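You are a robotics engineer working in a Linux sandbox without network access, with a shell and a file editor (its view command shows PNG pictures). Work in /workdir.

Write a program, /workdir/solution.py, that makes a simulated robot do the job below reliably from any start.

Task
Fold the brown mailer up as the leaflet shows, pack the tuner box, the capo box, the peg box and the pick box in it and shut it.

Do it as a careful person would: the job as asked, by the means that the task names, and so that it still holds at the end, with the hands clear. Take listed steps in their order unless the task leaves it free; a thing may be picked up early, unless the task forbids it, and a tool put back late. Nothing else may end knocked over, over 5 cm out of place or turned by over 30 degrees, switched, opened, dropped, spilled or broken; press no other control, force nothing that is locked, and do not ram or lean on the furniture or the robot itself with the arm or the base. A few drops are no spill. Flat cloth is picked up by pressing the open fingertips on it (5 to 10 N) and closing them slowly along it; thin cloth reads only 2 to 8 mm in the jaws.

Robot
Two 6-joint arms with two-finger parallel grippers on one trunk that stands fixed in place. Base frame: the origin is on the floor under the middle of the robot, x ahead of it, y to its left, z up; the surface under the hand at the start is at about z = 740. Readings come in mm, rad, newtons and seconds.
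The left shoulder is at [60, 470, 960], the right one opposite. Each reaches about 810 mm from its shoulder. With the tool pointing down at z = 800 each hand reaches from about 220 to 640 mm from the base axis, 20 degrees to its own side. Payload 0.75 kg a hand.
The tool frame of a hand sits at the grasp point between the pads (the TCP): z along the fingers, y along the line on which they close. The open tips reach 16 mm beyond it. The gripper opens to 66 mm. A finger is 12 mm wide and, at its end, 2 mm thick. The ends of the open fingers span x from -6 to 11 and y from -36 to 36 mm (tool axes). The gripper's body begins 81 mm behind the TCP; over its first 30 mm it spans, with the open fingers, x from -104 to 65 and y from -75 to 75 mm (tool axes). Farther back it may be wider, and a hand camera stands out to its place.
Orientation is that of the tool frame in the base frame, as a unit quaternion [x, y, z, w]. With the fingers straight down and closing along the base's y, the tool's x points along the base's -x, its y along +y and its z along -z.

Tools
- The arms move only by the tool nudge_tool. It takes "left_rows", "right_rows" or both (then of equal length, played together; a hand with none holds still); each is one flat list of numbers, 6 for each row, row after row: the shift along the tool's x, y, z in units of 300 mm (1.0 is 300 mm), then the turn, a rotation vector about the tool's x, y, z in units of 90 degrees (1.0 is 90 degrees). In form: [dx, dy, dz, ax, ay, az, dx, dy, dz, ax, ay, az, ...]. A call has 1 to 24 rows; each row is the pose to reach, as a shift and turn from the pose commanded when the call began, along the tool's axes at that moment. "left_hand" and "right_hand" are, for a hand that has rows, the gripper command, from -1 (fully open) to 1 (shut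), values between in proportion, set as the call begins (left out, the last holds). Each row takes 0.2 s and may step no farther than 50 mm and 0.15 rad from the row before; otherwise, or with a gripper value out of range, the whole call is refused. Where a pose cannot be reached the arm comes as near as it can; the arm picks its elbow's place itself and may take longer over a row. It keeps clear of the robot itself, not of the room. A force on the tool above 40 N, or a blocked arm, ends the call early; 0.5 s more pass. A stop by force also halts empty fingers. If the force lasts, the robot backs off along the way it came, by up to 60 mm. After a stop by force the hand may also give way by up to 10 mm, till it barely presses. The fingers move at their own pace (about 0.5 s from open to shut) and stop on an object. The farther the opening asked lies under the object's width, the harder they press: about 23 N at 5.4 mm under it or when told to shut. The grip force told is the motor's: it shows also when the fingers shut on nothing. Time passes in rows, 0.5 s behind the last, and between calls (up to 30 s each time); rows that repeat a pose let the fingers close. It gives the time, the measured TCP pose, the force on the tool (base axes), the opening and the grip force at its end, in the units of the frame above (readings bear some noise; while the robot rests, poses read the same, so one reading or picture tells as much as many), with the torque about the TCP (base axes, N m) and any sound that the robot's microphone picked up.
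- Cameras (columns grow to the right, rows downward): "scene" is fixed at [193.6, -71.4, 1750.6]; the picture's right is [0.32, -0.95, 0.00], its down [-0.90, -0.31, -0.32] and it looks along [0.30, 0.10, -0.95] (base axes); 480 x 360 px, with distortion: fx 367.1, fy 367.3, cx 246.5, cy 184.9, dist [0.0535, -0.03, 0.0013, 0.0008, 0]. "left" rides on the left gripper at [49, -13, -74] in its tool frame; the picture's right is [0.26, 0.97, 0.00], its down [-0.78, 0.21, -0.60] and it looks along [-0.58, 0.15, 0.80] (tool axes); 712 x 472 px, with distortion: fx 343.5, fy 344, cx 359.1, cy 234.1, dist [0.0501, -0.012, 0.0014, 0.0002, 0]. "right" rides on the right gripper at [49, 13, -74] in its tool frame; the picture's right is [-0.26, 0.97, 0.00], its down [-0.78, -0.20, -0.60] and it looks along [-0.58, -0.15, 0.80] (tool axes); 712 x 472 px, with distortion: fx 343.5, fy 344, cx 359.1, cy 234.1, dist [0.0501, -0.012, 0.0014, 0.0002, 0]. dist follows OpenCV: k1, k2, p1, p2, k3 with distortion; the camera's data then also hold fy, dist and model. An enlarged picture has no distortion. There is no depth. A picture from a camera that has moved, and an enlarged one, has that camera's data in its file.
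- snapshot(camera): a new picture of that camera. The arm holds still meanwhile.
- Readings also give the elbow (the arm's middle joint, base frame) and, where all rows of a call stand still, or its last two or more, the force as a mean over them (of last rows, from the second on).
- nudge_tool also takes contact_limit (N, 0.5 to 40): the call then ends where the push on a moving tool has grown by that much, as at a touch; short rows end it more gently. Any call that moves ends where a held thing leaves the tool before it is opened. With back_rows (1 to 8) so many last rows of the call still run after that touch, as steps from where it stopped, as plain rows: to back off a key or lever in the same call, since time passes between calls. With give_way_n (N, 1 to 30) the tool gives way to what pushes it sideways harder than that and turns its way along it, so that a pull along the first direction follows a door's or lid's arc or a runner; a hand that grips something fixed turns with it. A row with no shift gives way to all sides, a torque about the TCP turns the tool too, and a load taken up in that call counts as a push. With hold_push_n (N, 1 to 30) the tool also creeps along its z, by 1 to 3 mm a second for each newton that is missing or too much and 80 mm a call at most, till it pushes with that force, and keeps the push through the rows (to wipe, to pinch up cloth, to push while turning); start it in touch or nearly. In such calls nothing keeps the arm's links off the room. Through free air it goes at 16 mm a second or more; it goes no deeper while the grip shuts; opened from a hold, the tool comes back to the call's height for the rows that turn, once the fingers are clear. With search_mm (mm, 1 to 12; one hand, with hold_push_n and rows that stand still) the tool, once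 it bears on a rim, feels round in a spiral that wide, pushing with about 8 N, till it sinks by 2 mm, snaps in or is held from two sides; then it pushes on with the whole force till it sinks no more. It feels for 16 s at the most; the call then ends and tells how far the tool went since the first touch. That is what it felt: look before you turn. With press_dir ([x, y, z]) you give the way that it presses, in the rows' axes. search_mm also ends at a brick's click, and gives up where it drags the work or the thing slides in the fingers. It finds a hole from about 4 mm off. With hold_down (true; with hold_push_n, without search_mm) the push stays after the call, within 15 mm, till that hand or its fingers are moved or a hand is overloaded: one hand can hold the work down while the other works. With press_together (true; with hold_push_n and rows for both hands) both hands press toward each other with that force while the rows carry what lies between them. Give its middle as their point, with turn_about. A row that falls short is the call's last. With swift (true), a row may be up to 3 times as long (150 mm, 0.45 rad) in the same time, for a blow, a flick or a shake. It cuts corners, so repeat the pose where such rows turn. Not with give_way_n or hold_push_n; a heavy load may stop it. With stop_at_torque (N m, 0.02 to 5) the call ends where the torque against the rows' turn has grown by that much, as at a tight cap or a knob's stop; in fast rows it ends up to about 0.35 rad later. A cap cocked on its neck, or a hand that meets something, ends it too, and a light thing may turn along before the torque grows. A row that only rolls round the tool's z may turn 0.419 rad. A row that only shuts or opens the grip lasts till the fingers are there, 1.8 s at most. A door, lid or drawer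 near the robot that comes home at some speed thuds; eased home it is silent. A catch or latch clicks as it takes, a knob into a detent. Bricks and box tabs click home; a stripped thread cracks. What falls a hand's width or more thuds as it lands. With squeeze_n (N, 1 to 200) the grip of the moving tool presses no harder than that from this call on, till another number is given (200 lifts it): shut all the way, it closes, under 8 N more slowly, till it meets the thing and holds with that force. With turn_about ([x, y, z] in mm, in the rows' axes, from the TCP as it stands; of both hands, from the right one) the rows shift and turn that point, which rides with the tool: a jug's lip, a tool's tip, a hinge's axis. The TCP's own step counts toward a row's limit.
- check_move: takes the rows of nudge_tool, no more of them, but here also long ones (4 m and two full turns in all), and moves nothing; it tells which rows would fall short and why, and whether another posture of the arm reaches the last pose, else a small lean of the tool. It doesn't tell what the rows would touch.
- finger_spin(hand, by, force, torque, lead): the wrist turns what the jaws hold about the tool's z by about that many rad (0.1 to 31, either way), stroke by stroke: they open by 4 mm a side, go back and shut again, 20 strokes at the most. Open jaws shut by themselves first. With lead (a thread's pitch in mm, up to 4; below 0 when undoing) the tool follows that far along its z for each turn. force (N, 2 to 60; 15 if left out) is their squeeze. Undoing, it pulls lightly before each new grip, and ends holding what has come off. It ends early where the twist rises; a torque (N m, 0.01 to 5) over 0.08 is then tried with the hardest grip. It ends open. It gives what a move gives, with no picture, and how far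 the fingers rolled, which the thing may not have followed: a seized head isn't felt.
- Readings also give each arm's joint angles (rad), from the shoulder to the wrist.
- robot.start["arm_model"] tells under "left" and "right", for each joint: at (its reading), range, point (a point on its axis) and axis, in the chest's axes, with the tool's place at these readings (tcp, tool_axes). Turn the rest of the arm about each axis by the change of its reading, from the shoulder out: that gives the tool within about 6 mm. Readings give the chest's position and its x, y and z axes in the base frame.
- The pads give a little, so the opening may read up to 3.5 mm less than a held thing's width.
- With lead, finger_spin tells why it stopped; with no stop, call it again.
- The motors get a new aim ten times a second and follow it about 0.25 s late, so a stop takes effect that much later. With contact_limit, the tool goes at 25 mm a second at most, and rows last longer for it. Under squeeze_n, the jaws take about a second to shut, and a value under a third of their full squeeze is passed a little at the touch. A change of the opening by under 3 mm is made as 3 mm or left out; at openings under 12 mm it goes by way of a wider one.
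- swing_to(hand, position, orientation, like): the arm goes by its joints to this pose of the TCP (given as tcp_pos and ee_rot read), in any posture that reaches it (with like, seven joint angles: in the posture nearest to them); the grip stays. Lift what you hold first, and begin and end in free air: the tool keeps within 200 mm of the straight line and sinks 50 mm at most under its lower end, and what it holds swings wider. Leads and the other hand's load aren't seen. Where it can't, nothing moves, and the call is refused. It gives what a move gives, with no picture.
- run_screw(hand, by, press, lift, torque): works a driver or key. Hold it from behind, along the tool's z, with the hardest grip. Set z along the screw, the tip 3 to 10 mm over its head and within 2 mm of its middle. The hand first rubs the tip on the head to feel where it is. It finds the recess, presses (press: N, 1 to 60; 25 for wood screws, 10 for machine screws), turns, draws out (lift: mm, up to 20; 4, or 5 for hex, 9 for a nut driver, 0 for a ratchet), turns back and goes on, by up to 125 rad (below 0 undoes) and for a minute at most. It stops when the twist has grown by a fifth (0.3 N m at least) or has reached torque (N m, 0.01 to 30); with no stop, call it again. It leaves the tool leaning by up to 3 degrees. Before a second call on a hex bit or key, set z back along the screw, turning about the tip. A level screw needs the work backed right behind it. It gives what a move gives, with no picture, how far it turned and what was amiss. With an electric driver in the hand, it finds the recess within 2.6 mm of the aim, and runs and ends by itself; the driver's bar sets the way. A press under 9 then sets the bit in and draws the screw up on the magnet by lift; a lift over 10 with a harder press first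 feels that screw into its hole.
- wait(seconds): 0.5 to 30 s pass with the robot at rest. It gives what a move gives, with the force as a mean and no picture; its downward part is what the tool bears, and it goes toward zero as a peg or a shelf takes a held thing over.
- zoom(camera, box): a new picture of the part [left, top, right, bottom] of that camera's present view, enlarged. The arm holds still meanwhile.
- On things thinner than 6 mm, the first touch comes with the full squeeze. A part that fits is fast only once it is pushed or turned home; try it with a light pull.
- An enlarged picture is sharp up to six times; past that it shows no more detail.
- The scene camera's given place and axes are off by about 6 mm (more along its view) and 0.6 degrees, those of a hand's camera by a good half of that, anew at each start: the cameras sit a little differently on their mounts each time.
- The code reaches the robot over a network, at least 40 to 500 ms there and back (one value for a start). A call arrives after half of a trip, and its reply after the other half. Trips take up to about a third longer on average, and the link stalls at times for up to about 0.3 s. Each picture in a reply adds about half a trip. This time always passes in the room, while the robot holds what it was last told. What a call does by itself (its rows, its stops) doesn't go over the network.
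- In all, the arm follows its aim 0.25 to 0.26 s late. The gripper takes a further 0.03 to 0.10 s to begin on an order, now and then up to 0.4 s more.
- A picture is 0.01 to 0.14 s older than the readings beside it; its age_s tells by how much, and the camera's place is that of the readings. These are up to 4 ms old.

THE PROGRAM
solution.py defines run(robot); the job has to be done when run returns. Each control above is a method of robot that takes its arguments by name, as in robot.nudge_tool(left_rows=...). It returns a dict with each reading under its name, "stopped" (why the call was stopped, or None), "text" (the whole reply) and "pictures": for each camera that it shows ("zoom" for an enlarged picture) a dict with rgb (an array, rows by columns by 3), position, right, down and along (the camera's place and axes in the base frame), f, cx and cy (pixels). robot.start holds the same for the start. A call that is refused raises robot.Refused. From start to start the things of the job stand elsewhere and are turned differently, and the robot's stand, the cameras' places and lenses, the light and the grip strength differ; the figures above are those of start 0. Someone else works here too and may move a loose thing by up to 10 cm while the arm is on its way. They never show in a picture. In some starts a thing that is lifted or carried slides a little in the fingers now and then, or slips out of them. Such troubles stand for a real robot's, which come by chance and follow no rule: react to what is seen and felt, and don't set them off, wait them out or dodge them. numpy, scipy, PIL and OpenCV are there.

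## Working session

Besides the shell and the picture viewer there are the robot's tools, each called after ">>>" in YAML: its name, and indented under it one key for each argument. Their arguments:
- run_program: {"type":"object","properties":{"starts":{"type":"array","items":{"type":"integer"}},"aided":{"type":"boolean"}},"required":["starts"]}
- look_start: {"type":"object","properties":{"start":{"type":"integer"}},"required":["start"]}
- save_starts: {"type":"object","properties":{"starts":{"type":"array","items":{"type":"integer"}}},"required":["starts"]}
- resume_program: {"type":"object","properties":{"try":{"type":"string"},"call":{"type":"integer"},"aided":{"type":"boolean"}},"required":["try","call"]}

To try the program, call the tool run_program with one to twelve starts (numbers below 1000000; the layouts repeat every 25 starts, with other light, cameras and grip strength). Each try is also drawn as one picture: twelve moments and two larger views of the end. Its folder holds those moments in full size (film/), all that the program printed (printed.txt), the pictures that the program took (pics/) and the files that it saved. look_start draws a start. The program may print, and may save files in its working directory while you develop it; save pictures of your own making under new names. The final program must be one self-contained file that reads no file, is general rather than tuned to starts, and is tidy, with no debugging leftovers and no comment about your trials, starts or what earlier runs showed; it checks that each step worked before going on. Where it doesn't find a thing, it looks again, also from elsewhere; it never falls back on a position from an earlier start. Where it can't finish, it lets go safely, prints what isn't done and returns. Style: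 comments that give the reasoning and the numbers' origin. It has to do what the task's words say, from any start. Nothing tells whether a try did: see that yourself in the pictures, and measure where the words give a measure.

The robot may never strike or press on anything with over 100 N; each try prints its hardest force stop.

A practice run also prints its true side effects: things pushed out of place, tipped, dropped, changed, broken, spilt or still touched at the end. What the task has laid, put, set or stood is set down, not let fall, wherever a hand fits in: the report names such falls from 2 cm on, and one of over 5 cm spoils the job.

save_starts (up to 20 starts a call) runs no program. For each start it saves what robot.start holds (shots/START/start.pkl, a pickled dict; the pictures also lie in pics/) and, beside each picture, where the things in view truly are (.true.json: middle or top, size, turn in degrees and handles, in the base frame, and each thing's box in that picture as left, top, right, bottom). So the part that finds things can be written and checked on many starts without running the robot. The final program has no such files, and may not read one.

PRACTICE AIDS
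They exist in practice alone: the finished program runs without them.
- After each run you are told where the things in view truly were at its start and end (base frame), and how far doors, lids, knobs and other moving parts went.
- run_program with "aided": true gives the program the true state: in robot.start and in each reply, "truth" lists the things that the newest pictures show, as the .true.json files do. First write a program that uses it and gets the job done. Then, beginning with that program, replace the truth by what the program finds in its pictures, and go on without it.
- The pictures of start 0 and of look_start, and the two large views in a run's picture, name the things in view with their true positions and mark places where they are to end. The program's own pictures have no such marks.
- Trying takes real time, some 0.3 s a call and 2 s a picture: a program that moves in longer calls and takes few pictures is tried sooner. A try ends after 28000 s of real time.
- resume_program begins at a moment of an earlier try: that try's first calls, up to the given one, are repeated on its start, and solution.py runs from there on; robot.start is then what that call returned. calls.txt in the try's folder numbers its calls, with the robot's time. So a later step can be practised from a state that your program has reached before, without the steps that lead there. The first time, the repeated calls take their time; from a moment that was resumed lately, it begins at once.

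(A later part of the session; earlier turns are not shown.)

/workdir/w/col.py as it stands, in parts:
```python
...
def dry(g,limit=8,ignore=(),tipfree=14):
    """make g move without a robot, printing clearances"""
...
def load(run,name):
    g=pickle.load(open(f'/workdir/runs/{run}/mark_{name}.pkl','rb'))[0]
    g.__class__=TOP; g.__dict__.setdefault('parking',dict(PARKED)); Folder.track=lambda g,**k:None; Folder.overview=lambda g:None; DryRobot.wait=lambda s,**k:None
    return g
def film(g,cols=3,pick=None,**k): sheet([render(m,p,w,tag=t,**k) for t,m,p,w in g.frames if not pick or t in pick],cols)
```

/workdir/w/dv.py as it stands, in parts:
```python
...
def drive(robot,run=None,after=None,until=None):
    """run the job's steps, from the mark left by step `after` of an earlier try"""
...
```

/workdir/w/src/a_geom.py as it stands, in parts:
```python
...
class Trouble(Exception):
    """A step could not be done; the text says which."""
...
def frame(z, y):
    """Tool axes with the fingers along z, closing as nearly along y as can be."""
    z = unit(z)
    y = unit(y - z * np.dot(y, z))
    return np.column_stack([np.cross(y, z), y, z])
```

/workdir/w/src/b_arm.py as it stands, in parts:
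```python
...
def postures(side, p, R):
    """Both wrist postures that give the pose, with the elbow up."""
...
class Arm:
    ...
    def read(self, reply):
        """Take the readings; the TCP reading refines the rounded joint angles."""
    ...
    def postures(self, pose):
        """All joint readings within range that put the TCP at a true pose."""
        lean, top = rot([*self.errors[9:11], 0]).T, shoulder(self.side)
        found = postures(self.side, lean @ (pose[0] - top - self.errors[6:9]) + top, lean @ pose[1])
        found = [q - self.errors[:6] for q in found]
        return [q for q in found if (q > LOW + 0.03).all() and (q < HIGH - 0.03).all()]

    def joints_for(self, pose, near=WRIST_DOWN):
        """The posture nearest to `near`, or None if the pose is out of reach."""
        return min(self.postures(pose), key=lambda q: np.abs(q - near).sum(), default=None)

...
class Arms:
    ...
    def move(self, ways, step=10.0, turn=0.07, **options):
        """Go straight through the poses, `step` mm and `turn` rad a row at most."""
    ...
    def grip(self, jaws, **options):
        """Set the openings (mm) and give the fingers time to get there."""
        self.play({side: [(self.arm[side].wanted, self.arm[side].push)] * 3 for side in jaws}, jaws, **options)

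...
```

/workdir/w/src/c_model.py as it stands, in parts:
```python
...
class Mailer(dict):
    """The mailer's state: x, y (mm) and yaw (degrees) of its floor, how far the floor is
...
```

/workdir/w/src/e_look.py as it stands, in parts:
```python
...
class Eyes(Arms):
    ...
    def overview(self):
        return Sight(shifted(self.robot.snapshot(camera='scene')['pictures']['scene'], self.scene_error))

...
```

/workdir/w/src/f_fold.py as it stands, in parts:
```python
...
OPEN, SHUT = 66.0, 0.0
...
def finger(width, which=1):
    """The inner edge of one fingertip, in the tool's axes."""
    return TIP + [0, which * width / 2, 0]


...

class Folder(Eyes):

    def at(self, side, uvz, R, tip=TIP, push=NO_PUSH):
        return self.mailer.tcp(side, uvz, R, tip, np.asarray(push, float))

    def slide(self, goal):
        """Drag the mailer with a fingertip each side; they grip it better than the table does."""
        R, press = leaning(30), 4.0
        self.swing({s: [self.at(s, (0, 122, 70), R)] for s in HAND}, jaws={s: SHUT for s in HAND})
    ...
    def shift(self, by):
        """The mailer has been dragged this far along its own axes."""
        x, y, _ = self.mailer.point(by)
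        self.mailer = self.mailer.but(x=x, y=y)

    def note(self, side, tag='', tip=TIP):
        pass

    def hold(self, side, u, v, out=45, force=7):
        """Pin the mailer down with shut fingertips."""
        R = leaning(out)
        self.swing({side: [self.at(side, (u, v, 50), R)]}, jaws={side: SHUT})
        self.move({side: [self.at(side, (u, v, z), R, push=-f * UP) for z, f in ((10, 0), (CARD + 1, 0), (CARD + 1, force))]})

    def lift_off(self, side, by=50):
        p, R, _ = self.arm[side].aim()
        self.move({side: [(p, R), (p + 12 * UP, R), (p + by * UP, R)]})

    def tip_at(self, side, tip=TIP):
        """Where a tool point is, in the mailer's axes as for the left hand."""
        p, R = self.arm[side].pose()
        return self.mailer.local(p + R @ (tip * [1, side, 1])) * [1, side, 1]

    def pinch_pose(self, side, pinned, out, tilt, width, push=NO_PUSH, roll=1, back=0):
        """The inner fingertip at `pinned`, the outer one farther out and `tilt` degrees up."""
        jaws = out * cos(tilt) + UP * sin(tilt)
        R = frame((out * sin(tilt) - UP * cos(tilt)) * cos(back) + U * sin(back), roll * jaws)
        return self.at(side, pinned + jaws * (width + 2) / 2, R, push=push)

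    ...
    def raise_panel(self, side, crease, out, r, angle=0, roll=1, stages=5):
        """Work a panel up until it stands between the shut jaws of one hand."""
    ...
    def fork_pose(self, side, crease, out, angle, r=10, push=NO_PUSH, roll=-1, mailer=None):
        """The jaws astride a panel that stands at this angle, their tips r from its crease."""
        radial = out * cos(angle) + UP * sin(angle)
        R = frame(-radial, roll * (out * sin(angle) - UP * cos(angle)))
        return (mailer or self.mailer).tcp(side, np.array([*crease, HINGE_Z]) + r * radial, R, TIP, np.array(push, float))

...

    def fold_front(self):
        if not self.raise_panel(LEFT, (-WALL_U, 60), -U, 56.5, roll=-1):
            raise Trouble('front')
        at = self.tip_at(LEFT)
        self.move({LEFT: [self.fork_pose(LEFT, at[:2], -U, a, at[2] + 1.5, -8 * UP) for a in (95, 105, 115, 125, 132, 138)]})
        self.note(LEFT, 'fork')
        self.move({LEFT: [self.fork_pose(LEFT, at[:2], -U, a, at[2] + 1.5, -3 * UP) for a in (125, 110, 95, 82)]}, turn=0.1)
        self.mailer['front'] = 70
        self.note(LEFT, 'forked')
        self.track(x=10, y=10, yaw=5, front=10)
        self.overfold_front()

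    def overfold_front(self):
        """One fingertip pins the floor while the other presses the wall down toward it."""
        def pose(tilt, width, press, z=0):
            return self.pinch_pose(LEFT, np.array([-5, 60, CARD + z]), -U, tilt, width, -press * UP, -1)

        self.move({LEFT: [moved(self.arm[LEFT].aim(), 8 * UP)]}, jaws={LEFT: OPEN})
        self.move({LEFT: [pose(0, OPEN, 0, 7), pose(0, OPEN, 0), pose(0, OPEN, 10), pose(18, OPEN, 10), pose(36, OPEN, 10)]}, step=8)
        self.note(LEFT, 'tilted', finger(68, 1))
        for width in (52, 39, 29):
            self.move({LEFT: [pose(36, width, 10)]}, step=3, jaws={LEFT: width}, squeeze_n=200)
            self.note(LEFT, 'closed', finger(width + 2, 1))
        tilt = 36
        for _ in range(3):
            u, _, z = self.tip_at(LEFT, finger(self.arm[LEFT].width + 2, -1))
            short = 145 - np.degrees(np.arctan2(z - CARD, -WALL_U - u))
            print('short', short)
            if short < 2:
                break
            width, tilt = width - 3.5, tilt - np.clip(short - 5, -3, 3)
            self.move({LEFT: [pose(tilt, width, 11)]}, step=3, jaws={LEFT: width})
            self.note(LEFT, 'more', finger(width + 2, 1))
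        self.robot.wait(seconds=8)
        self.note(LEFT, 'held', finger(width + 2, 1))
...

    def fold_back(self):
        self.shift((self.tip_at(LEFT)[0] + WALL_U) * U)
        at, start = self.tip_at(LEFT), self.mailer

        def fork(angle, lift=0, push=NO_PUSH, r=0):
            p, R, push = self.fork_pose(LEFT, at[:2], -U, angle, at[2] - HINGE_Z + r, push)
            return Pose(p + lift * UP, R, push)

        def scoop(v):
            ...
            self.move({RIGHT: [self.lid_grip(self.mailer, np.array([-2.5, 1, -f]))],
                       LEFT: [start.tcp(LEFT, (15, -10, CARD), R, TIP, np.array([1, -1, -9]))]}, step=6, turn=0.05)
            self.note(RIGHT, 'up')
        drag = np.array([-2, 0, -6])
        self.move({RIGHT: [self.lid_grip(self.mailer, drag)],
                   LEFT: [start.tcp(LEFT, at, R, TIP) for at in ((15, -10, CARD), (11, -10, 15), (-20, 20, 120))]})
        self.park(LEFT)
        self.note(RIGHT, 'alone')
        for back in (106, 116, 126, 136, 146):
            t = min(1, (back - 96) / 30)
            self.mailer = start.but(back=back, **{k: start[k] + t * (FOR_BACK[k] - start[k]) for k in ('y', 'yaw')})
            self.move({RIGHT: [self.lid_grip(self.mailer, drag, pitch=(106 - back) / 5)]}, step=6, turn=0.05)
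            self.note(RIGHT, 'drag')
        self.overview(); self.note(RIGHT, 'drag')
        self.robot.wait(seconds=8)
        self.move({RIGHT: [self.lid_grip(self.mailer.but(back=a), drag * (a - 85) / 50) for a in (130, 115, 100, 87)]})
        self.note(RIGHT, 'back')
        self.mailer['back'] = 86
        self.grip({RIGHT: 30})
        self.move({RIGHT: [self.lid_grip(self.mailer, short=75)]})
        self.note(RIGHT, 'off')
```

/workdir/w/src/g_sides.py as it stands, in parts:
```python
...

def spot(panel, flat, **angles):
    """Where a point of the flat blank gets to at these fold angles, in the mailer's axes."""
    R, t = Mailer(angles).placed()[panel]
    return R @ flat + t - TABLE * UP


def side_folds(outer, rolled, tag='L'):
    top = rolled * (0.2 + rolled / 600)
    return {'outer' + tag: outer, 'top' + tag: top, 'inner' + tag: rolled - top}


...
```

```bash
cd /workdir; f(){ sed -E 's/ lag \[[^]]*\]//; s/ F \[[^]]*\]//; s/(bE[LR]|fE[LR])=[-0-9]* //g; s/ sq [0-9.]*//' | cut -c1-150; }; echo 056; sed -n '1,200p' runs/056_start12/printed.txt | grep -E " (level|let go|behind|roll|pinch|raised|gripped) l" | f | head -22; echo 057;  grep -E " (level|let go|behind|roll|pinch|raised|gripped) r" runs/057_start12/printed.txt| f | head -22;  for s in 14 3; do echo 070 $s; awk '/## make_ears/,0' runs/070_start$s/printed.txt | grep -E " (level|let go|behind|roll|pinch|raised|gripped) l" | f | head -22; done
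```

```text
056
217 behind l tip [ -4.4 210.6  43.4] w 58.1 back=85 front=85 inL=12 outL=38 @362,31,-1
218 roll l tip [ -3.7 144.9  86.6] w 58.0 back=84 front=85 inL=16 outL=58 topL=3 @362,31,-1
219 roll l tip [ -5.  129.7  99.7] w 58.0 back=84 front=85 inL=17 outL=63 topL=4 @362,31,-1
220 roll l tip [ -5.2  97.8 107.8] w 58.0 back=84 front=85 inL=18 outL=78 topL=5 @362,31,-1
221 roll l tip [ -5.8  73.3 103. ] w 57.8 back=84 front=85 inL=20 outL=90 topL=7 @362,31,-1
222 roll l tip [-6.4 61.2 94.4] w 58.0 back=84 front=85 inL=31 outL=90 topL=15 @362,31,-1
223 roll l tip [-6.6 52.4 84.4] w 58.2 back=84 front=85 inL=35 outL=90 topL=29 @362,31,-1
224 roll l tip [-7.2 46.9 70.8] w 58.2 back=84 front=85 inL=37 outL=90 topL=46 @362,31,-1
225 pinch l tip [-7.2 47.6 58.8] w 51.4 back=84 front=85 inL=39 outL=89 topL=62 @362,31,-1
226 pinch l tip [-5.5 52.9 45.7] w 45.6 back=84 front=85 inL=38 outL=88 topL=82 @362,31,-1
227 pinch l tip [-4.4 59.3 34.6] w 38.1 back=85 front=85 inL=44 outL=88 topL=95 @362,31,-1
231 pinch l tip [-2.4 70.  22.6] w 28.3 back=86 front=86 inL=58 outL=89 topL=96 @363,37,-1
057
254 level r tip [  -1.  -187.4    2.4] w 60.2 back=88 front=88 inR=8 @368,36,2
257 level r tip [  -1.3 -187.8    2.3] w 60.3 back=88 front=88 inR=11 @368,35,2
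264 gripped r tip [  -4.  -184.    36.1] w 2.1 back=88 front=88 inR=24 outR=9 topR=8 @370,19,2
265 raised r tip [  -6.9 -176.8   56.1] w 2.0 back=88 front=88 inR=15 outR=26 topR=4 @369,18,2
266 raised r tip [  -8.9 -155.8   79.7] w 2.0 back=88 front=88 inR=15 outR=45 topR=4 @368,18,1
267 raised r tip [  -8.7 -129.    97.5] w 2.1 back=88 front=88 inR=14 topR=3 @368,17,1 z743 tilt1
268 raised r tip [  -7.9 -112.5  102.2] w 2.1 back=88 front=88 inR=15 topR=3 @368,18,1 z743 tilt1
272 let go r tip [  -2.3 -199.9  117.2] w 30.1 back=88 front=88 inR=10 @367,18,1
276 behind r tip [  -3.9 -210.2   45.9] w 58.1 back=88 front=88 inR=10 @367,18,1
277 roll r tip [  -3.3 -144.3   89.8] w 58.0 back=88 front=88 inR=19 outR=56 topR=5 @367,18,1
278 roll r tip [  -5.6 -126.9  101.8] w 58.0 back=88 front=88 inR=18 topR=5 @367,18,1
279 roll r tip [ -5.7 -98.1 107.7] w 58.0 back=88 front=88 inR=18 topR=5 @367,18,1
280 roll r tip [ -5.6 -74.1 103.3] w 57.8 front=88 inR=21 outR=90 topR=8 @367,18,1
281 roll r tip [ -4.7 -60.8  94.5] w 58.0 front=88 inR=31 outR=90 topR=17 @367,18,1
282 roll r tip [ -4.5 -52.9  85.1] w 58.0 front=88 inR=36 outR=90 topR=28 @367,18,1
283 roll r tip [ -4.  -48.8  73.2] w 58.2 front=88 inR=43 outR=90 topR=37 @367,18,1
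284 pinch r tip [ -4.  -48.9  60.1] w 51.7 front=88 inR=45 outR=89 topR=53 @367,18,1
285 pinch r tip [ -3.1 -54.   47.7] w 45.9 front=88 inR=45 outR=90 topR=71 @368,18,1
286 pinch r tip [ -1.3 -60.3  35.9] w 38.1 front=88 inR=43 outR=88 topR=92 @368,18,1
290 pinch r tip [ -1.  -71.4  24.8] w 28.7 back=88 front=88 inR=53 outR=89 topR=98 @365,14,3
070 14
221 level l tip [ -3.2 185.5   1.2] w 60.5 back=65 front=68 inL=8 @402,3,0
224 level l tip [ -3.7 186.9   1. ] w 59.8 back=65 front=68 inL=12 @402,3,0
237 gripped l tip [ -3.9 184.6  35.5] w 2.2 back=85 front=80 inL=25 outL=8 topL=8 @404,21,-5
238 raised l tip [ -6.1 176.6  56.7] w 1.9 back=85 front=80 inL=15 outL=28 topL=3 @403,21,-4
239 raised l tip [ -8.6 155.8  79.1] w 2.2 back=85 front=80 inL=15 outL=45 topL=3 wingL=1 @403,21,-4
240 raised l tip [-10.8 128.4  97.1] w 2.2 back=85 front=80 inL=13 outL=64 outR=1 topL=2 wingL=1 @403,21,-4 z743 tilt1
241 raised l tip [-12.  108.4 103.2] w 2.2 back=85 front=80 inL=12 outL=76 outR=1 topL=2 wingL=1 @403,21,-4 z743 tilt1
245 let go l tip [ -2.4 198.  117.1] w 29.8 back=85 front=80 inL=10 lid=1 @402,21,-3
248 behind l tip [ -2.3 210.1  44.5] w 58.0 back=85 front=80 inL=10 lid=1 @402,21,-3
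249 roll l tip [ -4.7 143.1  87.2] w 58.0 back=85 front=80 inL=17 outL=60 topL=3 wingL=1 @402,21,-3
250 roll l tip [ -5.6 127.2 100.1] w 58.0 back=85 front=80 inL=18 outL=65 topL=4 wingL=1 @402,21,-3
251 roll l tip [ -6.4  97.5 107. ] w 57.7 back=85 front=80 inL=19 outL=80 topL=4 wingL=1 @402,21,-3
252 roll l tip [ -5.6  72.4 102.7] w 57.7 back=85 front=80 inL=23 outL=90 topL=8 wingL=1 @402,20,-3
253 roll l tip [-5.7 60.  94.6] w 58.0 back=84 front=80 inL=33 outL=91 topL=14 wingL=1 @402,20,-3
254 roll l tip [-5.9 52.1 85.5] w 57.7 back=84 front=80 inL=37 outL=91 topL=25 wingL=1 @402,20,-3
255 roll l tip [-6.2 46.6 71.8] w 58.0 back=84 front=80 inL=42 outL=91 topL=38 wingL=1 @402,20,-3
256 pinch l tip [-5.9 47.1 60.6] w 51.5 back=84 front=80 inL=44 outL=91 topL=50 @402,20,-3
257 pinch l tip [-2.9 52.3 47.8] w 45.6 back=84 front=80 inL=48 outL=90 topL=65 @402,20,-3
258 pinch l tip [-1.2 59.3 36.9] w 37.8 back=84 front=80 inL=61 outL=90 topL=72 @403,20,-3
262 pinch l tip [-0.9 69.6 24.7] w 28.2 back=84 front=81 inL=82 outL=88 topL=71 wingL=1 @403,23,-3
070 3
222 level l tip [ -2.1 188.2   2.7] w 60.3 back=66 front=58 inL=6 topL=-1 @396,-1,-1
225 level l tip [ -2.3 188.    2.4] w 60.3 back=66 front=58 inL=10 topL=-1 @396,-1,-1
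238 gripped l tip [ -4.3 183.3  34.8] w 2.1 back=84 front=70 inL=26 outL=5 topL=10 @399,12,-4
239 raised l tip [ -5.5 175.8  57.1] w 1.8 back=84 front=70 inL=15 outL=25 topL=5 @399,12,-4
240 raised l tip [ -6.8 155.2  80.3] w 2.1 back=84 front=70 inL=16 outL=42 topL=5 wingL=1 @399,13,-4
241 raised l tip [ -8.9 127.4  98.4] w 1.8 back=84 front=70 inL=14 outL=62 topL=4 wingL=1 @398,13,-4
242 raised l tip [-10.9 108.1 104.1] w 1.8 back=84 front=70 inL=14 outL=73 topL=3 wingL=1 @398,13,-3 z742 tilt1
246 let go l tip [ -1.9 198.6 116.3] w 29.9 back=84 front=70 inL=12 topL=1 @398,13,-3
249 behind l tip [ -3.8 210.   44.3] w 58.0 back=84 front=70 inL=12 topL=1 @398,13,-3
250 roll l tip [ -1.9 145.8  88.5] w 57.7 back=84 front=70 inL=14 outL=57 topL=3 wingL=1 @398,13,-3
251 roll l tip [ -2.8 127.2 100.2] w 57.7 back=84 front=70 inL=16 outL=64 topL=4 wingL=1 @398,13,-3
252 roll l tip [ -4.6  97.4 106.8] w 57.7 back=84 front=70 inL=18 outL=79 topL=5 wingL=1 @398,13,-3
253 roll l tip [ -5.5  72.8 103.7] w 57.7 back=84 front=70 inL=19 outL=90 topL=8 wingL=1 @398,13,-3
254 roll l tip [-6.  59.2 95.7] w 57.7 back=83 front=70 inL=29 outL=92 topL=15 wingL=1 @398,13,-3
255 roll l tip [-5.7 50.7 85.4] w 58.0 back=83 front=70 inL=34 outL=92 topL=27 wingL=1 @398,13,-3
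256 roll l tip [-6.  45.1 71.1] w 58.0 back=83 front=70 inL=37 outL=91 topL=44 wingL=1 @398,13,-3
257 pinch l tip [-5.7 45.8 59.4] w 51.2 back=83 front=70 inL=42 outL=90 topL=57 @398,13,-3
258 pinch l tip [-4.  50.9 48.6] w 46.5 back=83 front=69 inL=70 outL=90 topL=46 @398,13,-3
259 pinch l tip [-1.9 56.  42.1] w 36.9 back=83 front=69 inL=92 outL=89 topL=39 @398,13,-3
263 pinch l tip [ 0.4 62.4 35.7] w 31.2 back=83 front=71 inL=107 outL=89 topL=33 wingL=1 @398,13,-3
```

```bash
cd /workdir/w; cat t1.py | head -30; awk '/## fold_front/,/## make_back/' ../runs/070_start14/printed.txt | sed -E 's/(bE[LR]|fE[LR])=[-0-9]* //g' | cut -c1-170; grep -il "moved\b" ../runs/*/*.txt | head
```

```text
from col import *
g=dry(load('062_start12','flap'),ignore=('floor',),tipfree=12,limit=14); g.heard=[]; g.shut_width=2; Folder.mailer_view=lambda g:0
g.mailer.update(lid=0,flap=47,back=90)
try:
    g.ignore={'wingL','wingR'};g.tuck_wings(); g.park(); g.frames=[]; g.ignore=set(); g.shut_width=0;g.tuck_flap(); g.park()
finally: film(g,4,size=(330,270),scale=.9,az=-80,el=15)
## fold_front 96s front=87 @366,34,-14
131 lifted l tip [-55.6  60.8  63.3] lag [0.2 0.  1.3] F [-1.  1. -2.] w 1.9 sq 28.0 back=1 front=80 @365,35,-14 z789 tilt12
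134 under r tip [ 155.  -101.3    6.4] lag [-4.4  3.9 -0.8] F [ 0. -2. -0.] w 50.2 sq 0.5 back=1 front=81 wingR=2 @369,36,-12 z791 tilt11
135 carried r tip [143.1 -70.9  -5.2] lag [0.5 2.7 5.2] F [ 0.  0. -2.] w 50.2 sq 0.1 back=2 front=102 wingR=3 @367,36,-12 z759 tilt17
139 over l tip [20.  -9.2  6. ] lag [ 0.9 -0.8 -0.6] F [-5.  6.  2.] w 0.0 sq 22.1 back=2 front=79 wingR=2 @371,36,-13 z760 tilt18
140 break l tip [16.5 -8.4  3.3] lag [ 0.7 -1.6 -0.3] F [-1.  4.  7.] w 0.0 sq 22.0 back=13 front=79 lid=3 outL=2 wingR=2 @371,38,-13 z754 tilt13
140 break r tip [140.1 -68.1  22.6] lag [ 0.9 -0.1  0.3] F [-3. -1. -3.] w 50.5 sq 1.4 back=13 front=79 lid=3 outL=2 wingR=2 @371,38,-13 z754 tilt13
141 break l tip [14.6 -8.4  2.6] lag [ 1.1 -1.6  0.5] F [-0.  1.  7.] w 0.0 sq 21.4 back=28 front=79 lid=4 outL=2 wingR=2 @370,38,-14 z747 tilt5
141 break r tip [132.3 -69.5  37.9] lag [0.2 1.4 6.3] F [ 6.  6. -9.] w 50.5 sq 1.3 back=28 front=79 lid=4 outL=2 wingR=2 @370,38,-14 z747 tilt5
142 break l tip [12.7 -8.3  3.6] lag [ 2.3 -1.7 -0.6] F [-4.  3. 15.] w 0.0 sq 21.8 back=44 front=79 lid=5 wingR=2 @369,38,-14
142 break r tip [119.1 -70.1  64.6] lag [-3.6  2.   1.3] F [ 5.  3. -7.] w 50.5 sq 1.4 back=44 front=79 lid=5 wingR=2 @369,38,-14
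143 gripped r tip [108.6 -70.8  76.6] lag [-3.9 -1.2 -2.2] F [ 3.  3. -1.] w 2.2 sq 27.7 back=53 front=79 lid=4 @369,38,-15
144 up r tip [ 93.8 -73.4  84.5] lag [-2.5  1.4 -2.6] F [ 4. -1.  1.] w 2.2 sq 28.0 back=61 front=79 lid=6 wingR=-2 @368,36,-16
145 up r tip [ 80.  -72.7  89.8] lag [-3.2  0.7 -2.9] F [ 5. -0.  4.] w 2.2 sq 28.1 back=70 front=79 lid=7 wingR=-2 @368,36,-16
146 up r tip [ 63.  -72.   93.1] lag [-1.3 -0.  -3.8] F [ 3. -2.  9.] w 2.2 sq 28.0 back=81 front=79 lid=7 wingR=-2 @368,36,-16
147 up r tip [ 42.8 -70.7  93. ] lag [ 3.5 -1.3 -4. ] F [ 1. -2. 12.] w 2.5 sq 27.6 back=95 front=79 lid=4 wingR=-2 @368,36,-16
150 alone r tip [ 43.2 -70.4  93. ] lag [ 3.1 -1.6 -4. ] F [-0. -3. 13.] w 2.2 sq 27.7 back=94 front=79 lid=5 wingR=-2 @368,37,-16
151 drag r tip [ 23.8 -67.2  90.8] lag [ 7.5 -4.8 -4.7] F [-2. -1. 13.] w 2.5 sq 27.9 back=101 front=79 lid=7 wingR=-3 @361,36,-11
152 drag r tip [ -0.2 -65.6  77.1] lag [17.1 -6.4  3.5] F [-4. -1.  7.] w 2.8 sq 28.1 back=127 front=79 lid=-7 wingR=-4 @362,31,-2
153 drag r tip [-12.4 -65.4  67.5] lag [16.2 -6.6  5.2] F [-4. -0.  7.] w 3.1 sq 28.1 back=137 front=79 lid=-7 wingR=-2 @359,26,4
154 drag r tip [-18.8 -66.3  60.3] lag [11.  -5.7  2.3] F [-0.  2.  7.] w 3.1 sq 28.0 back=140 front=79 lid=-1 wingR=-3 @359,25,4
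155 drag r tip [-24.9 -66.5  51.9] lag [ 7.5 -5.5 -1.2] F [ 1. -1. 12.] w 3.4 sq 28.2 back=144 front=79 lid=5 wingR=-5 @359,25,5
156 drag r tip [-24.9 -66.5  51.9] lag [ 7.5 -5.5 -1.2] F [ 1. -1. 12.] w 3.4 sq 28.2 back=144 front=79 lid=5 wingR=-5 @359,25,5
158 back r tip [ 57.2 -67.7  93.5] lag [ 2.9 -4.3 -4.1] F [1. 1. 3.] w 2.2 sq 28.0 back=89 front=79 @365,24,2
160 off r tip [  65.1 -139.9  118.6] lag [-1.2  0.5  3.5] F [ 2.  1. -3.] w 30.1 sq 0.1 back=86 front=79 @365,24,2
162 TRACK x=358.7 y=24.2 yaw=1.9 front=77 back=85 agree 319 0.84 | TRUE @365,24,2
== mark make_back call 162
## make_back 89s @365,24,2
../runs/041_start12/printed.txt
```

```bash
cd /workdir/w; python - <<'E'
import re
p='src/f_fold.py'; s=open(p).read()
a=s.index("    def fold_front(self):"); b=s.index("    def fold_back(self):")
s=s[:a]+'''    def fold_front(self):
        if not self.raise_panel(LEFT, (-WALL_U, 60), -U, 56.5, roll=-1):
            raise Trouble('front')
        self.shift((self.tip_at(LEFT)[0] + WALL_U) * U)
        self.mailer['front'] = 86
        self.overfold_front()

    def overfold_front(self, most=157):
        """The right hand pins the floor; the left one's outer finger presses the wall down toward it."""
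        width, R = 34, frame(-UP, U)
        outer = finger(width + 2, -1)

        def pose(angle, push=0, r=42):
            flat = np.array([-WALL_U - r, 60, -CARD / 2])
            at = spot('front', flat, front=angle)
            return self.at(LEFT, at, R, outer, push * (spot('front', flat + UP, front=angle) - at))

        self.hold(RIGHT, 22, 45, force=9)
        self.note(RIGHT, 'pinned')
        self.move({LEFT: [pose(86, 0, 6), pose(86)]}, jaws={LEFT: width})
        self.note(LEFT, 'outside', outer)
        self.mailer['front'] = most
        self.move({LEFT: [pose(a, 2.5) for a in np.linspace(95, most, 6)]}, step=7)
        self.note(LEFT, 'over', outer)
        self.robot.wait(seconds=8)
        self.mailer['front'] = 92
        self.move({LEFT: [pose(a) for a in (140, 122, 104, 84)]})
        self.note(LEFT, 'back', outer)
        self.move({LEFT: [self.fork_pose(LEFT, (-WALL_U, 60), -U, 90, r) for r in (40, 5)]})
        self.grip({LEFT: SHUT}, squeeze_n=200)
        self.note(LEFT, 'gripped')
        self.lift_off(RIGHT)

'''+s[b:]
s=s.replace("for back in (106, 116, 126, 136, 146):","for back in (106, 116, 126, 138, 151):")
g=open('src/g_sides.py').read()
a=g.index("def spot("); b=g.index("def side_folds")
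sp=g[a:b]; g=g[:a]+g[b:]
s=s.replace("class Folder(Eyes):",sp+"class Folder(Eyes):")
open(p,'w').write(s); open('src/g_sides.py','w').write(g)
E
cat > t2.py <<'E'
from col import *
g=dry(load('070_start14','place_blank'),ignore=('floor',),tipfree=12,limit=14); g.heard=[]; g.shut_width=2; Folder.mailer_view=lambda g:0
try:
    a=g.arm[LEFT]; a.q=a.wanted=a.joints_for(g.fork_pose(LEFT,(-WALL_U,60),-U,90,3)); a.width=2; g.mailer['front']=86
    g.overfold_front(); g.fold_back()
finally: film(g,4,size=(330,270),scale=.7,az=-80,el=15,pick=('pinned','over','back','drag','gripped'))
E
python t2.py
```

```text
hold:69 n=15 Lf-/front:-0@0 Lf+/front:2@0 Lf-/frontearL:5@0 Lf+/frontearL:7@0   
hold:70 n=8 Lf-/front:-0@0 Lf+/front:2@0 Lf-/frontearL:5@0 Rf-/table:7@6 Lf+/frontearL:7@0 Rbar/innerR:8@6   
overfold_front:172 n=6 Lf-/front:-1@2 Rf-/table:7@0 Lf-/frontearL:8@0 Rbar/innerR:8@0 Rbar/topR:13@0   
overfold_front:175 n=11 Rf-/frontearR:2@0 Rf-/front:2@0 Rf+/front:7@0 Rf-/table:7@0 Rbar/innerR:8@0 Ldummy/Rbar:11@10   
overfold_front:179 n=8 Lf-/front:-1@6 Rf-/table:7@0 Rbar/innerR:8@0 Rcam/front:11@0 Rcam/frontearR:11@0 Rbar/topR:13@0   
overfold_front:181 n=6 Rf-/table:7@0 Rbar/innerR:8@0 Rcam/front:11@0 Rcam/frontearR:11@0 Lf-/front:13@0 Rbar/topR:13@0   
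overfold_front:182 n=3 Lf+/front:0@0 Lf-/front:2@0 Lf+/frontearL:5@0 Lf-/frontearL:6@0 Rf-/table:7@0 Rbar/innerR:8@0   
lift_off:74 n=8 Lf+/front:0@0 Lf-/front:2@0 Lf+/frontearL:5@0 Lf-/frontearL:6@0 Rf-/table:7@0 Rbar/innerR:8@0   
fold_back:201 n=11 Lf+/front:-1@6 Lf-/front:2@0 Lf+/frontearL:5@0 Lf-/frontearL:6@0   
fold_back:204 n=27    
fold_back:205 n=20 Rf+/wingR:4@19 Rf+/table:6@19   
fold_back:207 n=13 Lf-/front:-9@12 Rf-/wingR:-7@0 Rf-/lid:-7@0 Rf+/wingR:-7@12 Rf+/lid:-2@12 Rcam/wingR:4@2   
fold_back:209 n=3 Rf+/wingR:-7@0 Rf+/lid:-2@0 Rcam/wingR:6@0 Lf-/front:7@0 Lf-/frontearL:7@0 Rbar/wingR:14@0   
fold_back:210 n=9 Rf+/wingR:-7@0 Rf+/lid:-2@0 Rcam/wingR:6@0 Lf-/front:10@0 Lf-/frontearL:10@0 Rbar/wingR:14@0   
fold_back:212 n=15 Rf+/wingR:-7@0 Rf+/lid:-2@0 Rcam/wingR:6@0 Rbar/wingR:14@0   
fold_back:213 n=9 Rf+/wingR:-7@0 Rf+/lid:-2@0 Rcam/wingR:6@0 Rbar/wingR:14@0   
fold_back:218 n=4 Rf+/wingR:-4@0 Rf+/lid:-2@0 Rcam/wingR:3@3 Rbar/wingR:13@3   
fold_back:218 n=3 Rf+/wingR:-1@2 Rf+/lid:-0@2 Rcam/wingR:3@2 Rbar/wingR:13@2 Lf-/front:13@2 Lf+/front:13@2   
fold_back:218 n=4 Rf+/wingR:-1@3 Rf+/lid:-0@3 Rcam/wingR:3@3 Lf+/front:4@3 Lf-/front:4@3 Lbar/front:8@3   
fold_back:221 n=2 Rf+/wingR:-5@0 Rf+/lid:-5@0 Rf-/wingR:1@1 Rf-/lid:1@1 Rcam/wingR:4@0 Lf+/front:4@0   
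fold_back:227 n=4 Rf-/wingR:-12@0 Rf-/lid:-4@2 Rf+/wingR:1@3 Rf+/lid:1@3 Lf-/front:4@3 Lf+/front:4@0   
fold_back:227 n=4 Rf-/wingR:-12@0 Rf-/lid:-4@2 Rf+/wingR:1@3 Rf+/lid:1@3 Lf-/front:4@2 Lf+/front:4@3   
fold_back:227 n=4 Rf-/wingR:-12@0 Rf-/lid:-4@2 Rf+/wingR:1@3 Rf+/lid:1@3 Lf+/front:4@2 Lf-/front:4@3   
fold_back:227 n=4 Rf-/wingR:-12@0 Rf-/lid:-4@2 Rf+/wingR:1@3 Rf+/lid:1@3 Lf-/front:4@2 Lf+/front:4@2   
fold_back:231 n=16 Rf-/wingR:1@2 Rf+/wingR:1@0 Rf-/lid:1@2 Rf+/lid:1@0 Lf-/front:4@0 Lf+/front:4@0   
fold_back:233 n=44 Rf-/wingR:1@0 Rf+/wingR:1@0 Rf-/lid:1@0 Rf+/lid:1@0 Rcam/wingR:6@0   
fold_back:238 n=4 Rf-/wingR:-6@0 Rf-/lid:-5@0 Rf+/wingR:1@3 Rf+/lid:1@3 Rcam/wingR:5@0   
fold_back:238 n=4 Rf-/wingR:-7@0 Rf-/lid:-5@0 Rf+/wingR:1@3 Rf+/lid:1@3 Rcam/wingR:5@2 Rbar/wingR:13@0   
fold_back:238 n=4 Rf-/wingR:-9@0 Rf-/lid:-4@0 Rf+/wingR:1@3 Rf+/lid:1@3 Rcam/wingR:5@2 Rbar/wingR:13@0   
fold_back:238 n=4 Rf-/wingR:-10@0 Rf-/lid:-4@2 Rf+/wingR:2@3 Rf+/lid:2@3 Rcam/wingR:7@3 Rf-/frontearR:11@3   
fold_back:238 n=5 Rf-/wingR:-13@2 Rf-/frontearR:-12@4 Rf-/lid:-2@4 Rbar/table:1@4 Rf-/front:2@4 Rf+/wingR:2@4   
fold_back:242 n=17 Rf-/wingR:-13@0 Rf-/frontearR:-6@0 Rf-/lid:-2@0 Rf-/front:3@0 Rbar/table:6@0 Rf+/wingR:8@0   
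fold_back:245 n=3 Rcam/wingR:6@0 Rf+/lid:13@0 Rf+/wingR:13@0   
fold_back:246 n=8 Rf+/wingR:13@0 Rf+/lid:13@0   
```

```bash
cd /workdir/w; python - <<'E'
p='src/f_fold.py'; s=open(p).read()
s=s.replace("for back in (106, 116, 126, 138, 151):","for back in (106, 116, 126, 136, 146):")
s=s.replace("self.hold(RIGHT, 22, 45, force=9)","self.hold(RIGHT, 22, 50, 35, 9)")
s=s.replace("""        self.overview(); self.note(RIGHT, 'drag')
        self.robot.wait(seconds=8)""","""        self.robot.wait(seconds=28)
        self.note(RIGHT, 'held')""")
open(p,'w').write(s)
E
cat > ../solution.py <<'E'
import sys
sys.path.insert(0,'/workdir/w')
from col import *
def run(robot): drive(robot,'070_start14','place_blank','make_back')
E
```

```text
(no output)
```

>>> resume_program:
  try: "070_start14"
  call: 93
  aided: true

```text
start 14: the program ran to its end; ended at 239 s after 14 calls; force stops 0; side effects: starter box is still touched; starter box front is still touched; picture: runs/071_start14/film.png
truly, at the start (base frame, mm): brown mailer middle [344.0, -31.0, 741.0], turned -115.0 degrees; tuner box middle [367.0, 279.0, 750.0], turned -103.0 degrees; brown mailer inside top [348.0, -33.0, 743.0], turned -115.0 degrees; capo box middle [537.0, 275.0, 749.0], turned -112.0 degrees; peg box middle [642.0, -301.0, 750.0], turned -107.0 degrees; pick box middle [497.0, -356.0, 749.0], turned -111.0 degrees; brown mailer left front ear middle [319.0, 107.0, 741.0], turned to -0.0 degrees (shut 90.0, open 0.0); brown mailer left wall top middle [411.0, 108.0, 741.0], turned to 0.0 degrees (shut 90.0, open 0.0); brown mailer left outer wall middle [397.0, 79.0, 741.0], turned to -0.0 degrees (shut 90.0, open 0.0); brown mailer left inner wall middle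 [424.0, 136.0, 741.0], turned to 0.0 degrees (shut 90.0, open 0.0); brown mailer right back ear middle [370.0, -170.0, 741.0], turned to 0.0 degrees (shut 90.0, open 0.0); brown mailer right lid wing middle [451.0, -196.0, 741.0], turned to 0.0 degrees (shut 90.0, open 0.0); brown mailer front wall middle [269.0, 5.0, 741.0], turned to 0.0 degrees (shut 90.0, open 0.0); brown mailer right outer wall middle [292.0, -141.0, 741.0], turned to -0.0 degrees (shut 90.0, open 0.0); brown mailer right wall top middle [278.0, -170.0, 741.0], turned to 0.0 degrees (shut 90.0, open 0.0); brown mailer right inner wall middle [265.0, -198.0, 741.0], turned to 0.0 degrees (shut 90.0, open 0.0)
truly, at the end (base frame, mm): brown mailer middle [368.0, 38.0, 742.0], turned -102.0 degrees; tuner box middle [405.0, 406.0, 750.0], turned -90.0 degrees; brown mailer inside top [372.0, 37.0, 743.0], turned -102.0 degrees; capo box middle [505.0, 406.0, 749.0], turned -90.0 degrees; peg box middle [406.0, -407.0, 750.0], turned -90.0 degrees; pick box middle [497.0, -356.0, 749.0], turned -111.0 degrees; brown mailer left front ear middle [314.0, 166.0, 753.0], turned to 0.0 degrees (shut 90.0, open 0.0); brown mailer front wall middle [289.0, 55.0, 753.0], turned to 24.2 degrees (shut 90.0, open 0.0); brown mailer left outer wall middle [394.0, 157.0, 742.0], turned to 0.1 degrees (shut 90.0, open 0.0); brown mailer left wall top middle [401.0, 188.0, 742.0], turned to 0.2 degrees (shut 90.0, open 0.0); brown mailer left inner wall middle [407.0, 219.0, 742.0], turned to -0.0 degrees (shut 90.0, open 0.0); brown mailer left back ear middle [473.0, 132.0, 742.0], turned to 0.1 degrees (shut 90.0, open 0.0); brown mailer right front ear middle [265.0, -57.0, 753.0], turned to 0.0 degrees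 (shut 90.0, open 0.0); brown mailer back wall middle [450.0, 20.0, 742.0], turned to -0.1 degrees (shut 90.0, open 0.0); brown mailer right outer wall middle [342.0, -82.0, 742.0], turned to 0.2 degrees (shut 90.0, open 0.0); brown mailer right wall top middle [335.0, -113.0, 742.0], turned to 0.4 degrees (shut 90.0, open 0.0)
truly, parts that move: brown mailer left front ear turns from 90 (shut) to 0 (open) degrees: -0 at the start, -0 to -0 on the way, 0 at the end; brown mailer left wall top turns from 90 (shut) to 0 (open) degrees: 0 at the start, 0 to 0.2 on the way, 0.2 at the end; brown mailer left outer wall turns from 90 (shut) to 0 (open) degrees: -0 at the start, -0 to 0.3 on the way, 0.1 at the end; brown mailer left inner wall turns from 90 (shut) to 0 (open) degrees: 0 at the start, 0 to 0 on the way, -0 at the end; brown mailer right back ear turns from 90 (shut) to 0 (open) degrees: 0 at the start, 0 to 0.1 on the way, 0.1 at the end; brown mailer right lid wing turns from 90 (shut) to 0 (open) degrees: 0 at the start, 0 to 0 on the way, 0 at the end; brown mailer front wall turns from 90 (shut) to 0 (open) degrees: 0 at the start, 0 to 56.1 on the way, 24.2 at the end; brown mailer right outer wall turns from 90 (shut) to 0 (open) degrees: -0 at the start, -0 to 0.2 on the way, 0.2 at the end
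^^^
  File "/workdir/w/src/f_fold.py", line 126, in raise_panel
    tilt(level, 54, width, press - 3 * out, turn=0.05)
    ~~~~^^^^^^^^^^^^^^^^^^^^^^^^^^^^^^^^^^^^^^^^^^^^^^
  File "/workdir/w/src/f_fold.py", line 114, in tilt
    self.move({side: [self.pinch_pose(side, pinned, out, t, width, push, roll) for t in steps]}, **options)
    ~~~~~~~~~^^^^^^^^^^^^^^^^^^^^^^^^^^^^^^^^^^^^^^^^^^^^^^^^^^^^^^^^^^^^^^^^^^^^^^^^^^^^^^^^^^^^^^^^^^^^^^
  File "/workdir/w/src/b_arm.py", line 276, in move
    path.append((self.arm[side].follow(path[-1][0], pose), pose.push))
                 ~~~~~~~~~~~~~~~~~~~~~^^^^^^^^^^^^^^^^^^^
  File "/workdir/w/src/b_arm.py", line 162, in follow
    raise Trouble('the %s hand cannot reach %s' % (self.name, np.round(pose[0])))
a_geom.Trouble: the left hand cannot reach [321. 105. 773.]



............................................................................................................................................................................................................................................................................................................................................................................................................................................................................................................................................................................................................................................................................................................................................................................................................................................................................................................................................................................................................................................................................................................................................................................................................................................................................................................................................................................................................................................................................................................................................................
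FAILED fold_front: the left hand cannot reach [321. 105. 773.]
back=-0 bEL=0 bER=0 flap=-0 front=24 fEL=0 fER=0 inL=-0 inR=-0 lid=0 outL=0 outR=0 topL=0 topR=0 wingL=0 wingR=0
```

```bash
cd /workdir/w; head -12 ../runs/071_start14/printed.txt | cut -c1-170; awk '/## place_blank/,/## fold_front/' ../runs/070_start14/printed.txt | cut -c1-150 | head -20; cat > t3.py <<'E'
from col import *
g=load('070_start14','place_blank'); a=g.arm[LEFT]
np.set_printoptions(precision=2)
for x in (340,350,360,370):
  for yaw in (-20,-13,-7,0):
    for y in (35,55):
        g.mailer=Mailer(x=x,y=y,yaw=yaw); o=[]
        for t,w in ((-4,66),(54,58),(54,45),(54,34)):
            p=g.pinch_pose(LEFT,np.array([-50.5,60,3]),-U,t,w,NO_PUSH,-1)
            qs=postures(LEFT,p.p,p.R); q=min(qs,key=lambda q:abs(q[3])) if qs else None
            o.append(str(q))
        print(x,y,yaw,o[0],o[1],o[3])
E
python t3.py
```

```text
 96 down l tip [-86.3  61.    1.3] lag [ 2.1 -1.   0.8] F [-1.  1.  3.] w 65.7 sq 0.1  @360,39,-12
 97 at edge l tip [-74.5  64.1   1.9] lag [-2.7 -4.1  0.5] F [-3.  3.  3.] w 59.8 sq 0.5  @367,38,-13
 98 pressed l tip [-73.8  63.5   0.2] lag [-0.5 -3.5  1.4] F [-2. -1. 17.] w 60.1 sq 0.6  @367,38,-13
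100 pinched l tip [-73.8  63.3   0.2] lag [-0.5 -3.3  1.5] F [-3.  1. 16.] w 59.5 sq 6.6  @367,38,-13
102 up l tip [-58.6  62.6  24.5] lag [-2.5 -2.6  3.4] F [-15.   6.  24.] w 56.7 sq 9.0 front=56 @369,37,-13
105 level l tip [-74.6  62.2   0.1] lag [-1.8 -2.2  1.4] F [ 2. -1. 15.] w 64.8 sq 1.0 front=26 @372,36,-13
107 pinched l tip [-71.9  63.4   0.5] lag [-4.5 -3.4  1. ] F [ 2.  0. 12.] w 48.4 sq 7.8 front=24 @368,38,-12
Traceback (most recent call last):
  File "/workdir/w/dv.py", line 128, in drive
    t=g.robot.t; getattr(g,name)(); mark(g,name); log.append(f'{name}@{g.robot.n}')
                 ~~~~~~~~~~~~~~~^^
  File "/workdir/w/src/f_fold.py", line 154, in fold_front
## place_blank 24s  @360,39,-12
 96 down l tip [-85.8  60.4   1.4] lag [ 1.6 -0.4  0.7] F [-1.  1.  4.] w 65.7 sq 0.0  @360,39,-12
 97 at edge l tip [-79.3  60.6   1.5] lag [ 2.1 -0.6  0.9] F [-6.  3.  4.] w 59.8 sq 0.6  @363,38,-12
 98 pressed l tip [-75.   64.    0.2] lag [-4.1 -4.   1.4] F [ 2. -2. 14.] w 59.2 sq 0.1  @367,38,-13
100 pinched l tip [-77.2  63.7   0.3] lag [-1.9 -3.7  1.3] F [ 0. -2. 17.] w 54.6 sq 7.4  @367,38,-13
102 up l tip [-62.3  62.7  23.6] lag [-3.2 -2.7  2.3] F [ 1. -3. 23.] w 54.9 sq 8.4 front=53 @368,37,-13
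105 level l tip [-78.5  63.7   0.2] lag [-2.8 -3.7  1.3] F [ 1.  2. 13.] w 62.0 sq 0.1 front=23 @368,39,-12
107 pinched l tip [-76.5  64.6   0.6] lag [-4.8 -4.6  0.9] F [ 1.  3. 12.] w 49.3 sq 7.3 front=23 @365,40,-12
109 up l tip [-61.3  63.9  21.1] lag [-2.7 -3.9  2.7] F [-12.   5.  26.] w 45.0 sq 6.7 front=82 @367,39,-12
112 level l tip [-74.2  63.    0.6] lag [-2.2 -3.   1.2] F [ 2. -1. 13.] w 53.9 sq 2.0 front=41 @368,38,-12
114 pinched l tip [-70.5  64.7   1.7] lag [-5.9 -4.7  0.1] F [ 6. -2. 14.] w 2.5 sq 14.6 front=84 @347,44,-12
115 shut l tip [-62.9  60.7   1.5] lag [11.5 -0.7  1.4] F [-7.  5. 24.] w 1.9 sq 28.3 front=87 @352,38,-12
116 fork l tip [-59.9  60.5   2.6] lag [-0.7  0.1  0.9] F [ 5. -4. 14.] w 1.9 sq 28.0 front=130 @353,37,-13
117 forked l tip [-64.2  62.    3. ] lag [ 0.9 -1.4  1.5] F [-1.  1.  1.] w 1.9 sq 28.2 front=82 @351,40,-12
118 TRACK x=344.5 y=40.0 yaw=-12.3 front=83 agree 298 0.80 | TRUE front=82 @351,40,-12
120 tilted l tip [-6.4 62.5  1.7] lag [ 1.4 -2.5  1.3] F [-13.   6.  15.] w 63.5 sq 0.1 front=97 @352,40,-12
121 closed l tip [-7.9 62.4  1.4] lag [ 2.9 -2.4  1.6] F [ 2. -2. 17.] w 49.3 sq 0.1 front=108 @354,39,-12
122 closed l tip [-8.  62.1  1.9] lag [ 3.  -2.1  1.1] F [-15.   7.  17.] w 37.5 sq 0.1 front=117 @356,37,-13
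123 closed l tip [-8.6 61.6  2.1] lag [ 3.6 -1.6  0.9] F [-10.   5.  17.] w 28.5 sq 0.0 front=127 @360,36,-13
short 2.7550436815024
340 35 -20 [ 1.03  0.55  1.88 -0.07  0.66 -0.83] [ 0.81  1.21  0.76  0.41  2.03 -1.1 ] [ 0.8   1.27  0.67  0.41  2.06 -1.09]
340 55 -20 [ 1.01  0.52  1.96 -0.07  0.62 -0.85] [ 0.78  1.14  0.91  0.38  1.96 -1.16] [ 0.78  1.19  0.84  0.38  1.99 -1.15]
340 35 -13 [ 1.07  0.56  1.87 -0.08  0.67 -0.67] [ 0.79  1.14  0.9   0.48  1.92 -1.04] [ 0.79  1.19  0.82  0.48  1.94 -1.03]
340 55 -13 [ 1.04  0.52  1.94 -0.09  0.63 -0.69] [ 0.77  1.08  1.02  0.45  1.87 -1.09] [ 0.76  1.13  0.96  0.45  1.89 -1.09]
340 35 -7 [ 1.1   0.57  1.85 -0.09  0.69 -0.53] [ 0.78  1.1   1.    0.54  1.83 -0.99] [ 0.78  1.14  0.94  0.54  1.85 -0.99]
340 55 -7 [ 1.07  0.53  1.92 -0.09  0.65 -0.55] [ 0.76  1.04  1.11  0.51  1.79 -1.04] [ 0.75  1.09  1.05  0.51  1.81 -1.04]
340 35 0 [ 1.12  0.58  1.81 -0.1   0.71 -0.37] [ 0.77  1.04  1.11  0.61  1.73 -0.94] [ 0.76  1.08  1.06  0.6   1.74 -0.94]
340 55 0 [ 1.1   0.55  1.89 -0.1   0.67 -0.39] [ 0.75  1.    1.21  0.59  1.7  -0.99] [ 0.74  1.04  1.16  0.58  1.71 -0.99]
350 35 -20 [ 1.01  0.56  1.86 -0.07  0.67 -0.85] [ 0.79  1.25  0.68  0.41  2.07 -1.09] [ 0.79  1.32  0.56  0.42  2.12 -1.08]
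350 55 -20 [ 0.99  0.53  1.93 -0.07  0.63 -0.88] [ 0.77  1.17  0.84  0.37  2.   -1.15] [ 0.77  1.23  0.76  0.37  2.03 -1.15]
350 35 -13 [ 1.05  0.57  1.84 -0.08  0.68 -0.69] [ 0.78  1.18  0.82  0.48  1.96 -1.03] [ 0.77  1.23  0.74  0.48  1.99 -1.02]
350 55 -13 [ 1.02  0.53  1.92 -0.08  0.64 -0.71] [ 0.76  1.11  0.96  0.45  1.91 -1.08] [ 0.75  1.16  0.89  0.44  1.93 -1.08]
350 35 -7 [ 1.07  0.58  1.83 -0.09  0.7  -0.55] [ 0.77  1.12  0.94  0.54  1.87 -0.98] [ 0.76  1.17  0.87  0.53  1.89 -0.98]
350 55 -7 [ 1.05  0.54  1.9  -0.09  0.66 -0.57] [ 0.74  1.07  1.05  0.51  1.83 -1.03] [ 0.74  1.11  0.99  0.51  1.84 -1.03]
350 35 0 [ 1.1   0.59  1.79 -0.09  0.72 -0.4 ] [ 0.76  1.07  1.05  0.6   1.76 -0.93] [ 0.75  1.11  1.    0.6   1.78 -0.93]
350 55 0 [ 1.08  0.56  1.87 -0.1   0.68 -0.41] [ 0.73  1.02  1.15  0.58  1.73 -0.98] [ 0.72  1.06  1.11  0.58  1.74 -0.98]
360 35 -20 [ 0.99  0.58  1.83 -0.07  0.68 -0.88] [ 0.78  1.3   0.57  0.41  2.13 -1.08] [ 0.78  1.4   0.39  0.43  2.2  -1.05]
360 55 -20 [ 0.97  0.54  1.91 -0.07  0.64 -0.9 ] [ 0.76  1.21  0.76  0.37  2.04 -1.15] [ 0.75  1.27  0.67  0.37  2.08 -1.14]
360 35 -13 [ 1.03  0.58  1.82 -0.08  0.69 -0.71] [ 0.77  1.22  0.74  0.48  2.   -1.02] [ 0.76  1.28  0.65  0.48  2.03 -1.01]
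360 55 -13 [ 1.    0.54  1.9  -0.08  0.65 -0.73] [ 0.74  1.15  0.89  0.44  1.94 -1.08] [ 0.74  1.2   0.82  0.44  1.97 -1.07]
360 35 -7 [ 1.05  0.59  1.8  -0.09  0.71 -0.58] [ 0.76  1.16  0.87  0.53  1.9  -0.97] [ 0.75  1.21  0.79  0.53  1.93 -0.96]
360 55 -7 [ 1.03  0.55  1.88 -0.09  0.67 -0.6 ] [ 0.73  1.1   0.99  0.5   1.86 -1.03] [ 0.72  1.15  0.93  0.5   1.88 -1.02]
360 35 0 [ 1.08  0.6   1.77 -0.09  0.73 -0.42] [ 0.75  1.1   0.99  0.6   1.8  -0.92] [ 0.74  1.14  0.94  0.6   1.81 -0.92]
360 55 0 [ 1.06  0.57  1.85 -0.1   0.69 -0.44] [ 0.72  1.05  1.1   0.58  1.76 -0.97] [ 0.71  1.09  1.05  0.57  1.77 -0.97]
370 35 -20 [ 0.97  0.59  1.81 -0.06  0.69 -0.9 ] [ 0.77  1.38  0.4   0.43  2.21 -1.05] None
370 55 -20 [ 0.95  0.55  1.88 -0.06  0.65 -0.92] [ 0.75  1.25  0.67  0.37  2.09 -1.14] [ 0.74  1.33  0.55  0.38  2.14 -1.12]
370 35 -13 [ 1.01  0.59  1.8  -0.08  0.7  -0.74] [ 0.76  1.26  0.65  0.48  2.05 -1.  ] [ 0.75  1.34  0.52  0.49  2.1  -0.98]
370 55 -13 [ 0.98  0.56  1.87 -0.08  0.66 -0.76] [ 0.73  1.18  0.82  0.44  1.98 -1.07] [ 0.73  1.24  0.73  0.44  2.01 -1.06]
370 35 -7 [ 1.03  0.6   1.78 -0.08  0.72 -0.6 ] [ 0.75  1.19  0.79  0.53  1.95 -0.96] [ 0.74  1.25  0.71  0.53  1.97 -0.95]
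370 55 -7 [ 1.01  0.56  1.86 -0.09  0.68 -0.62] [ 0.72  1.13  0.92  0.5   1.89 -1.02] [ 0.71  1.18  0.86  0.5   1.91 -1.01]
370 35 0 [ 1.06  0.62  1.75 -0.09  0.74 -0.44] [ 0.74  1.13  0.93  0.6   1.83 -0.91] [ 0.73  1.17  0.87  0.59  1.85 -0.91]
370 55 0 [ 1.04  0.58  1.83 -0.09  0.7  -0.46] [ 0.71  1.08  1.04  0.57  1.79 -0.96] [ 0.7   1.12  0.99  0.57  1.81 -0.96]
```

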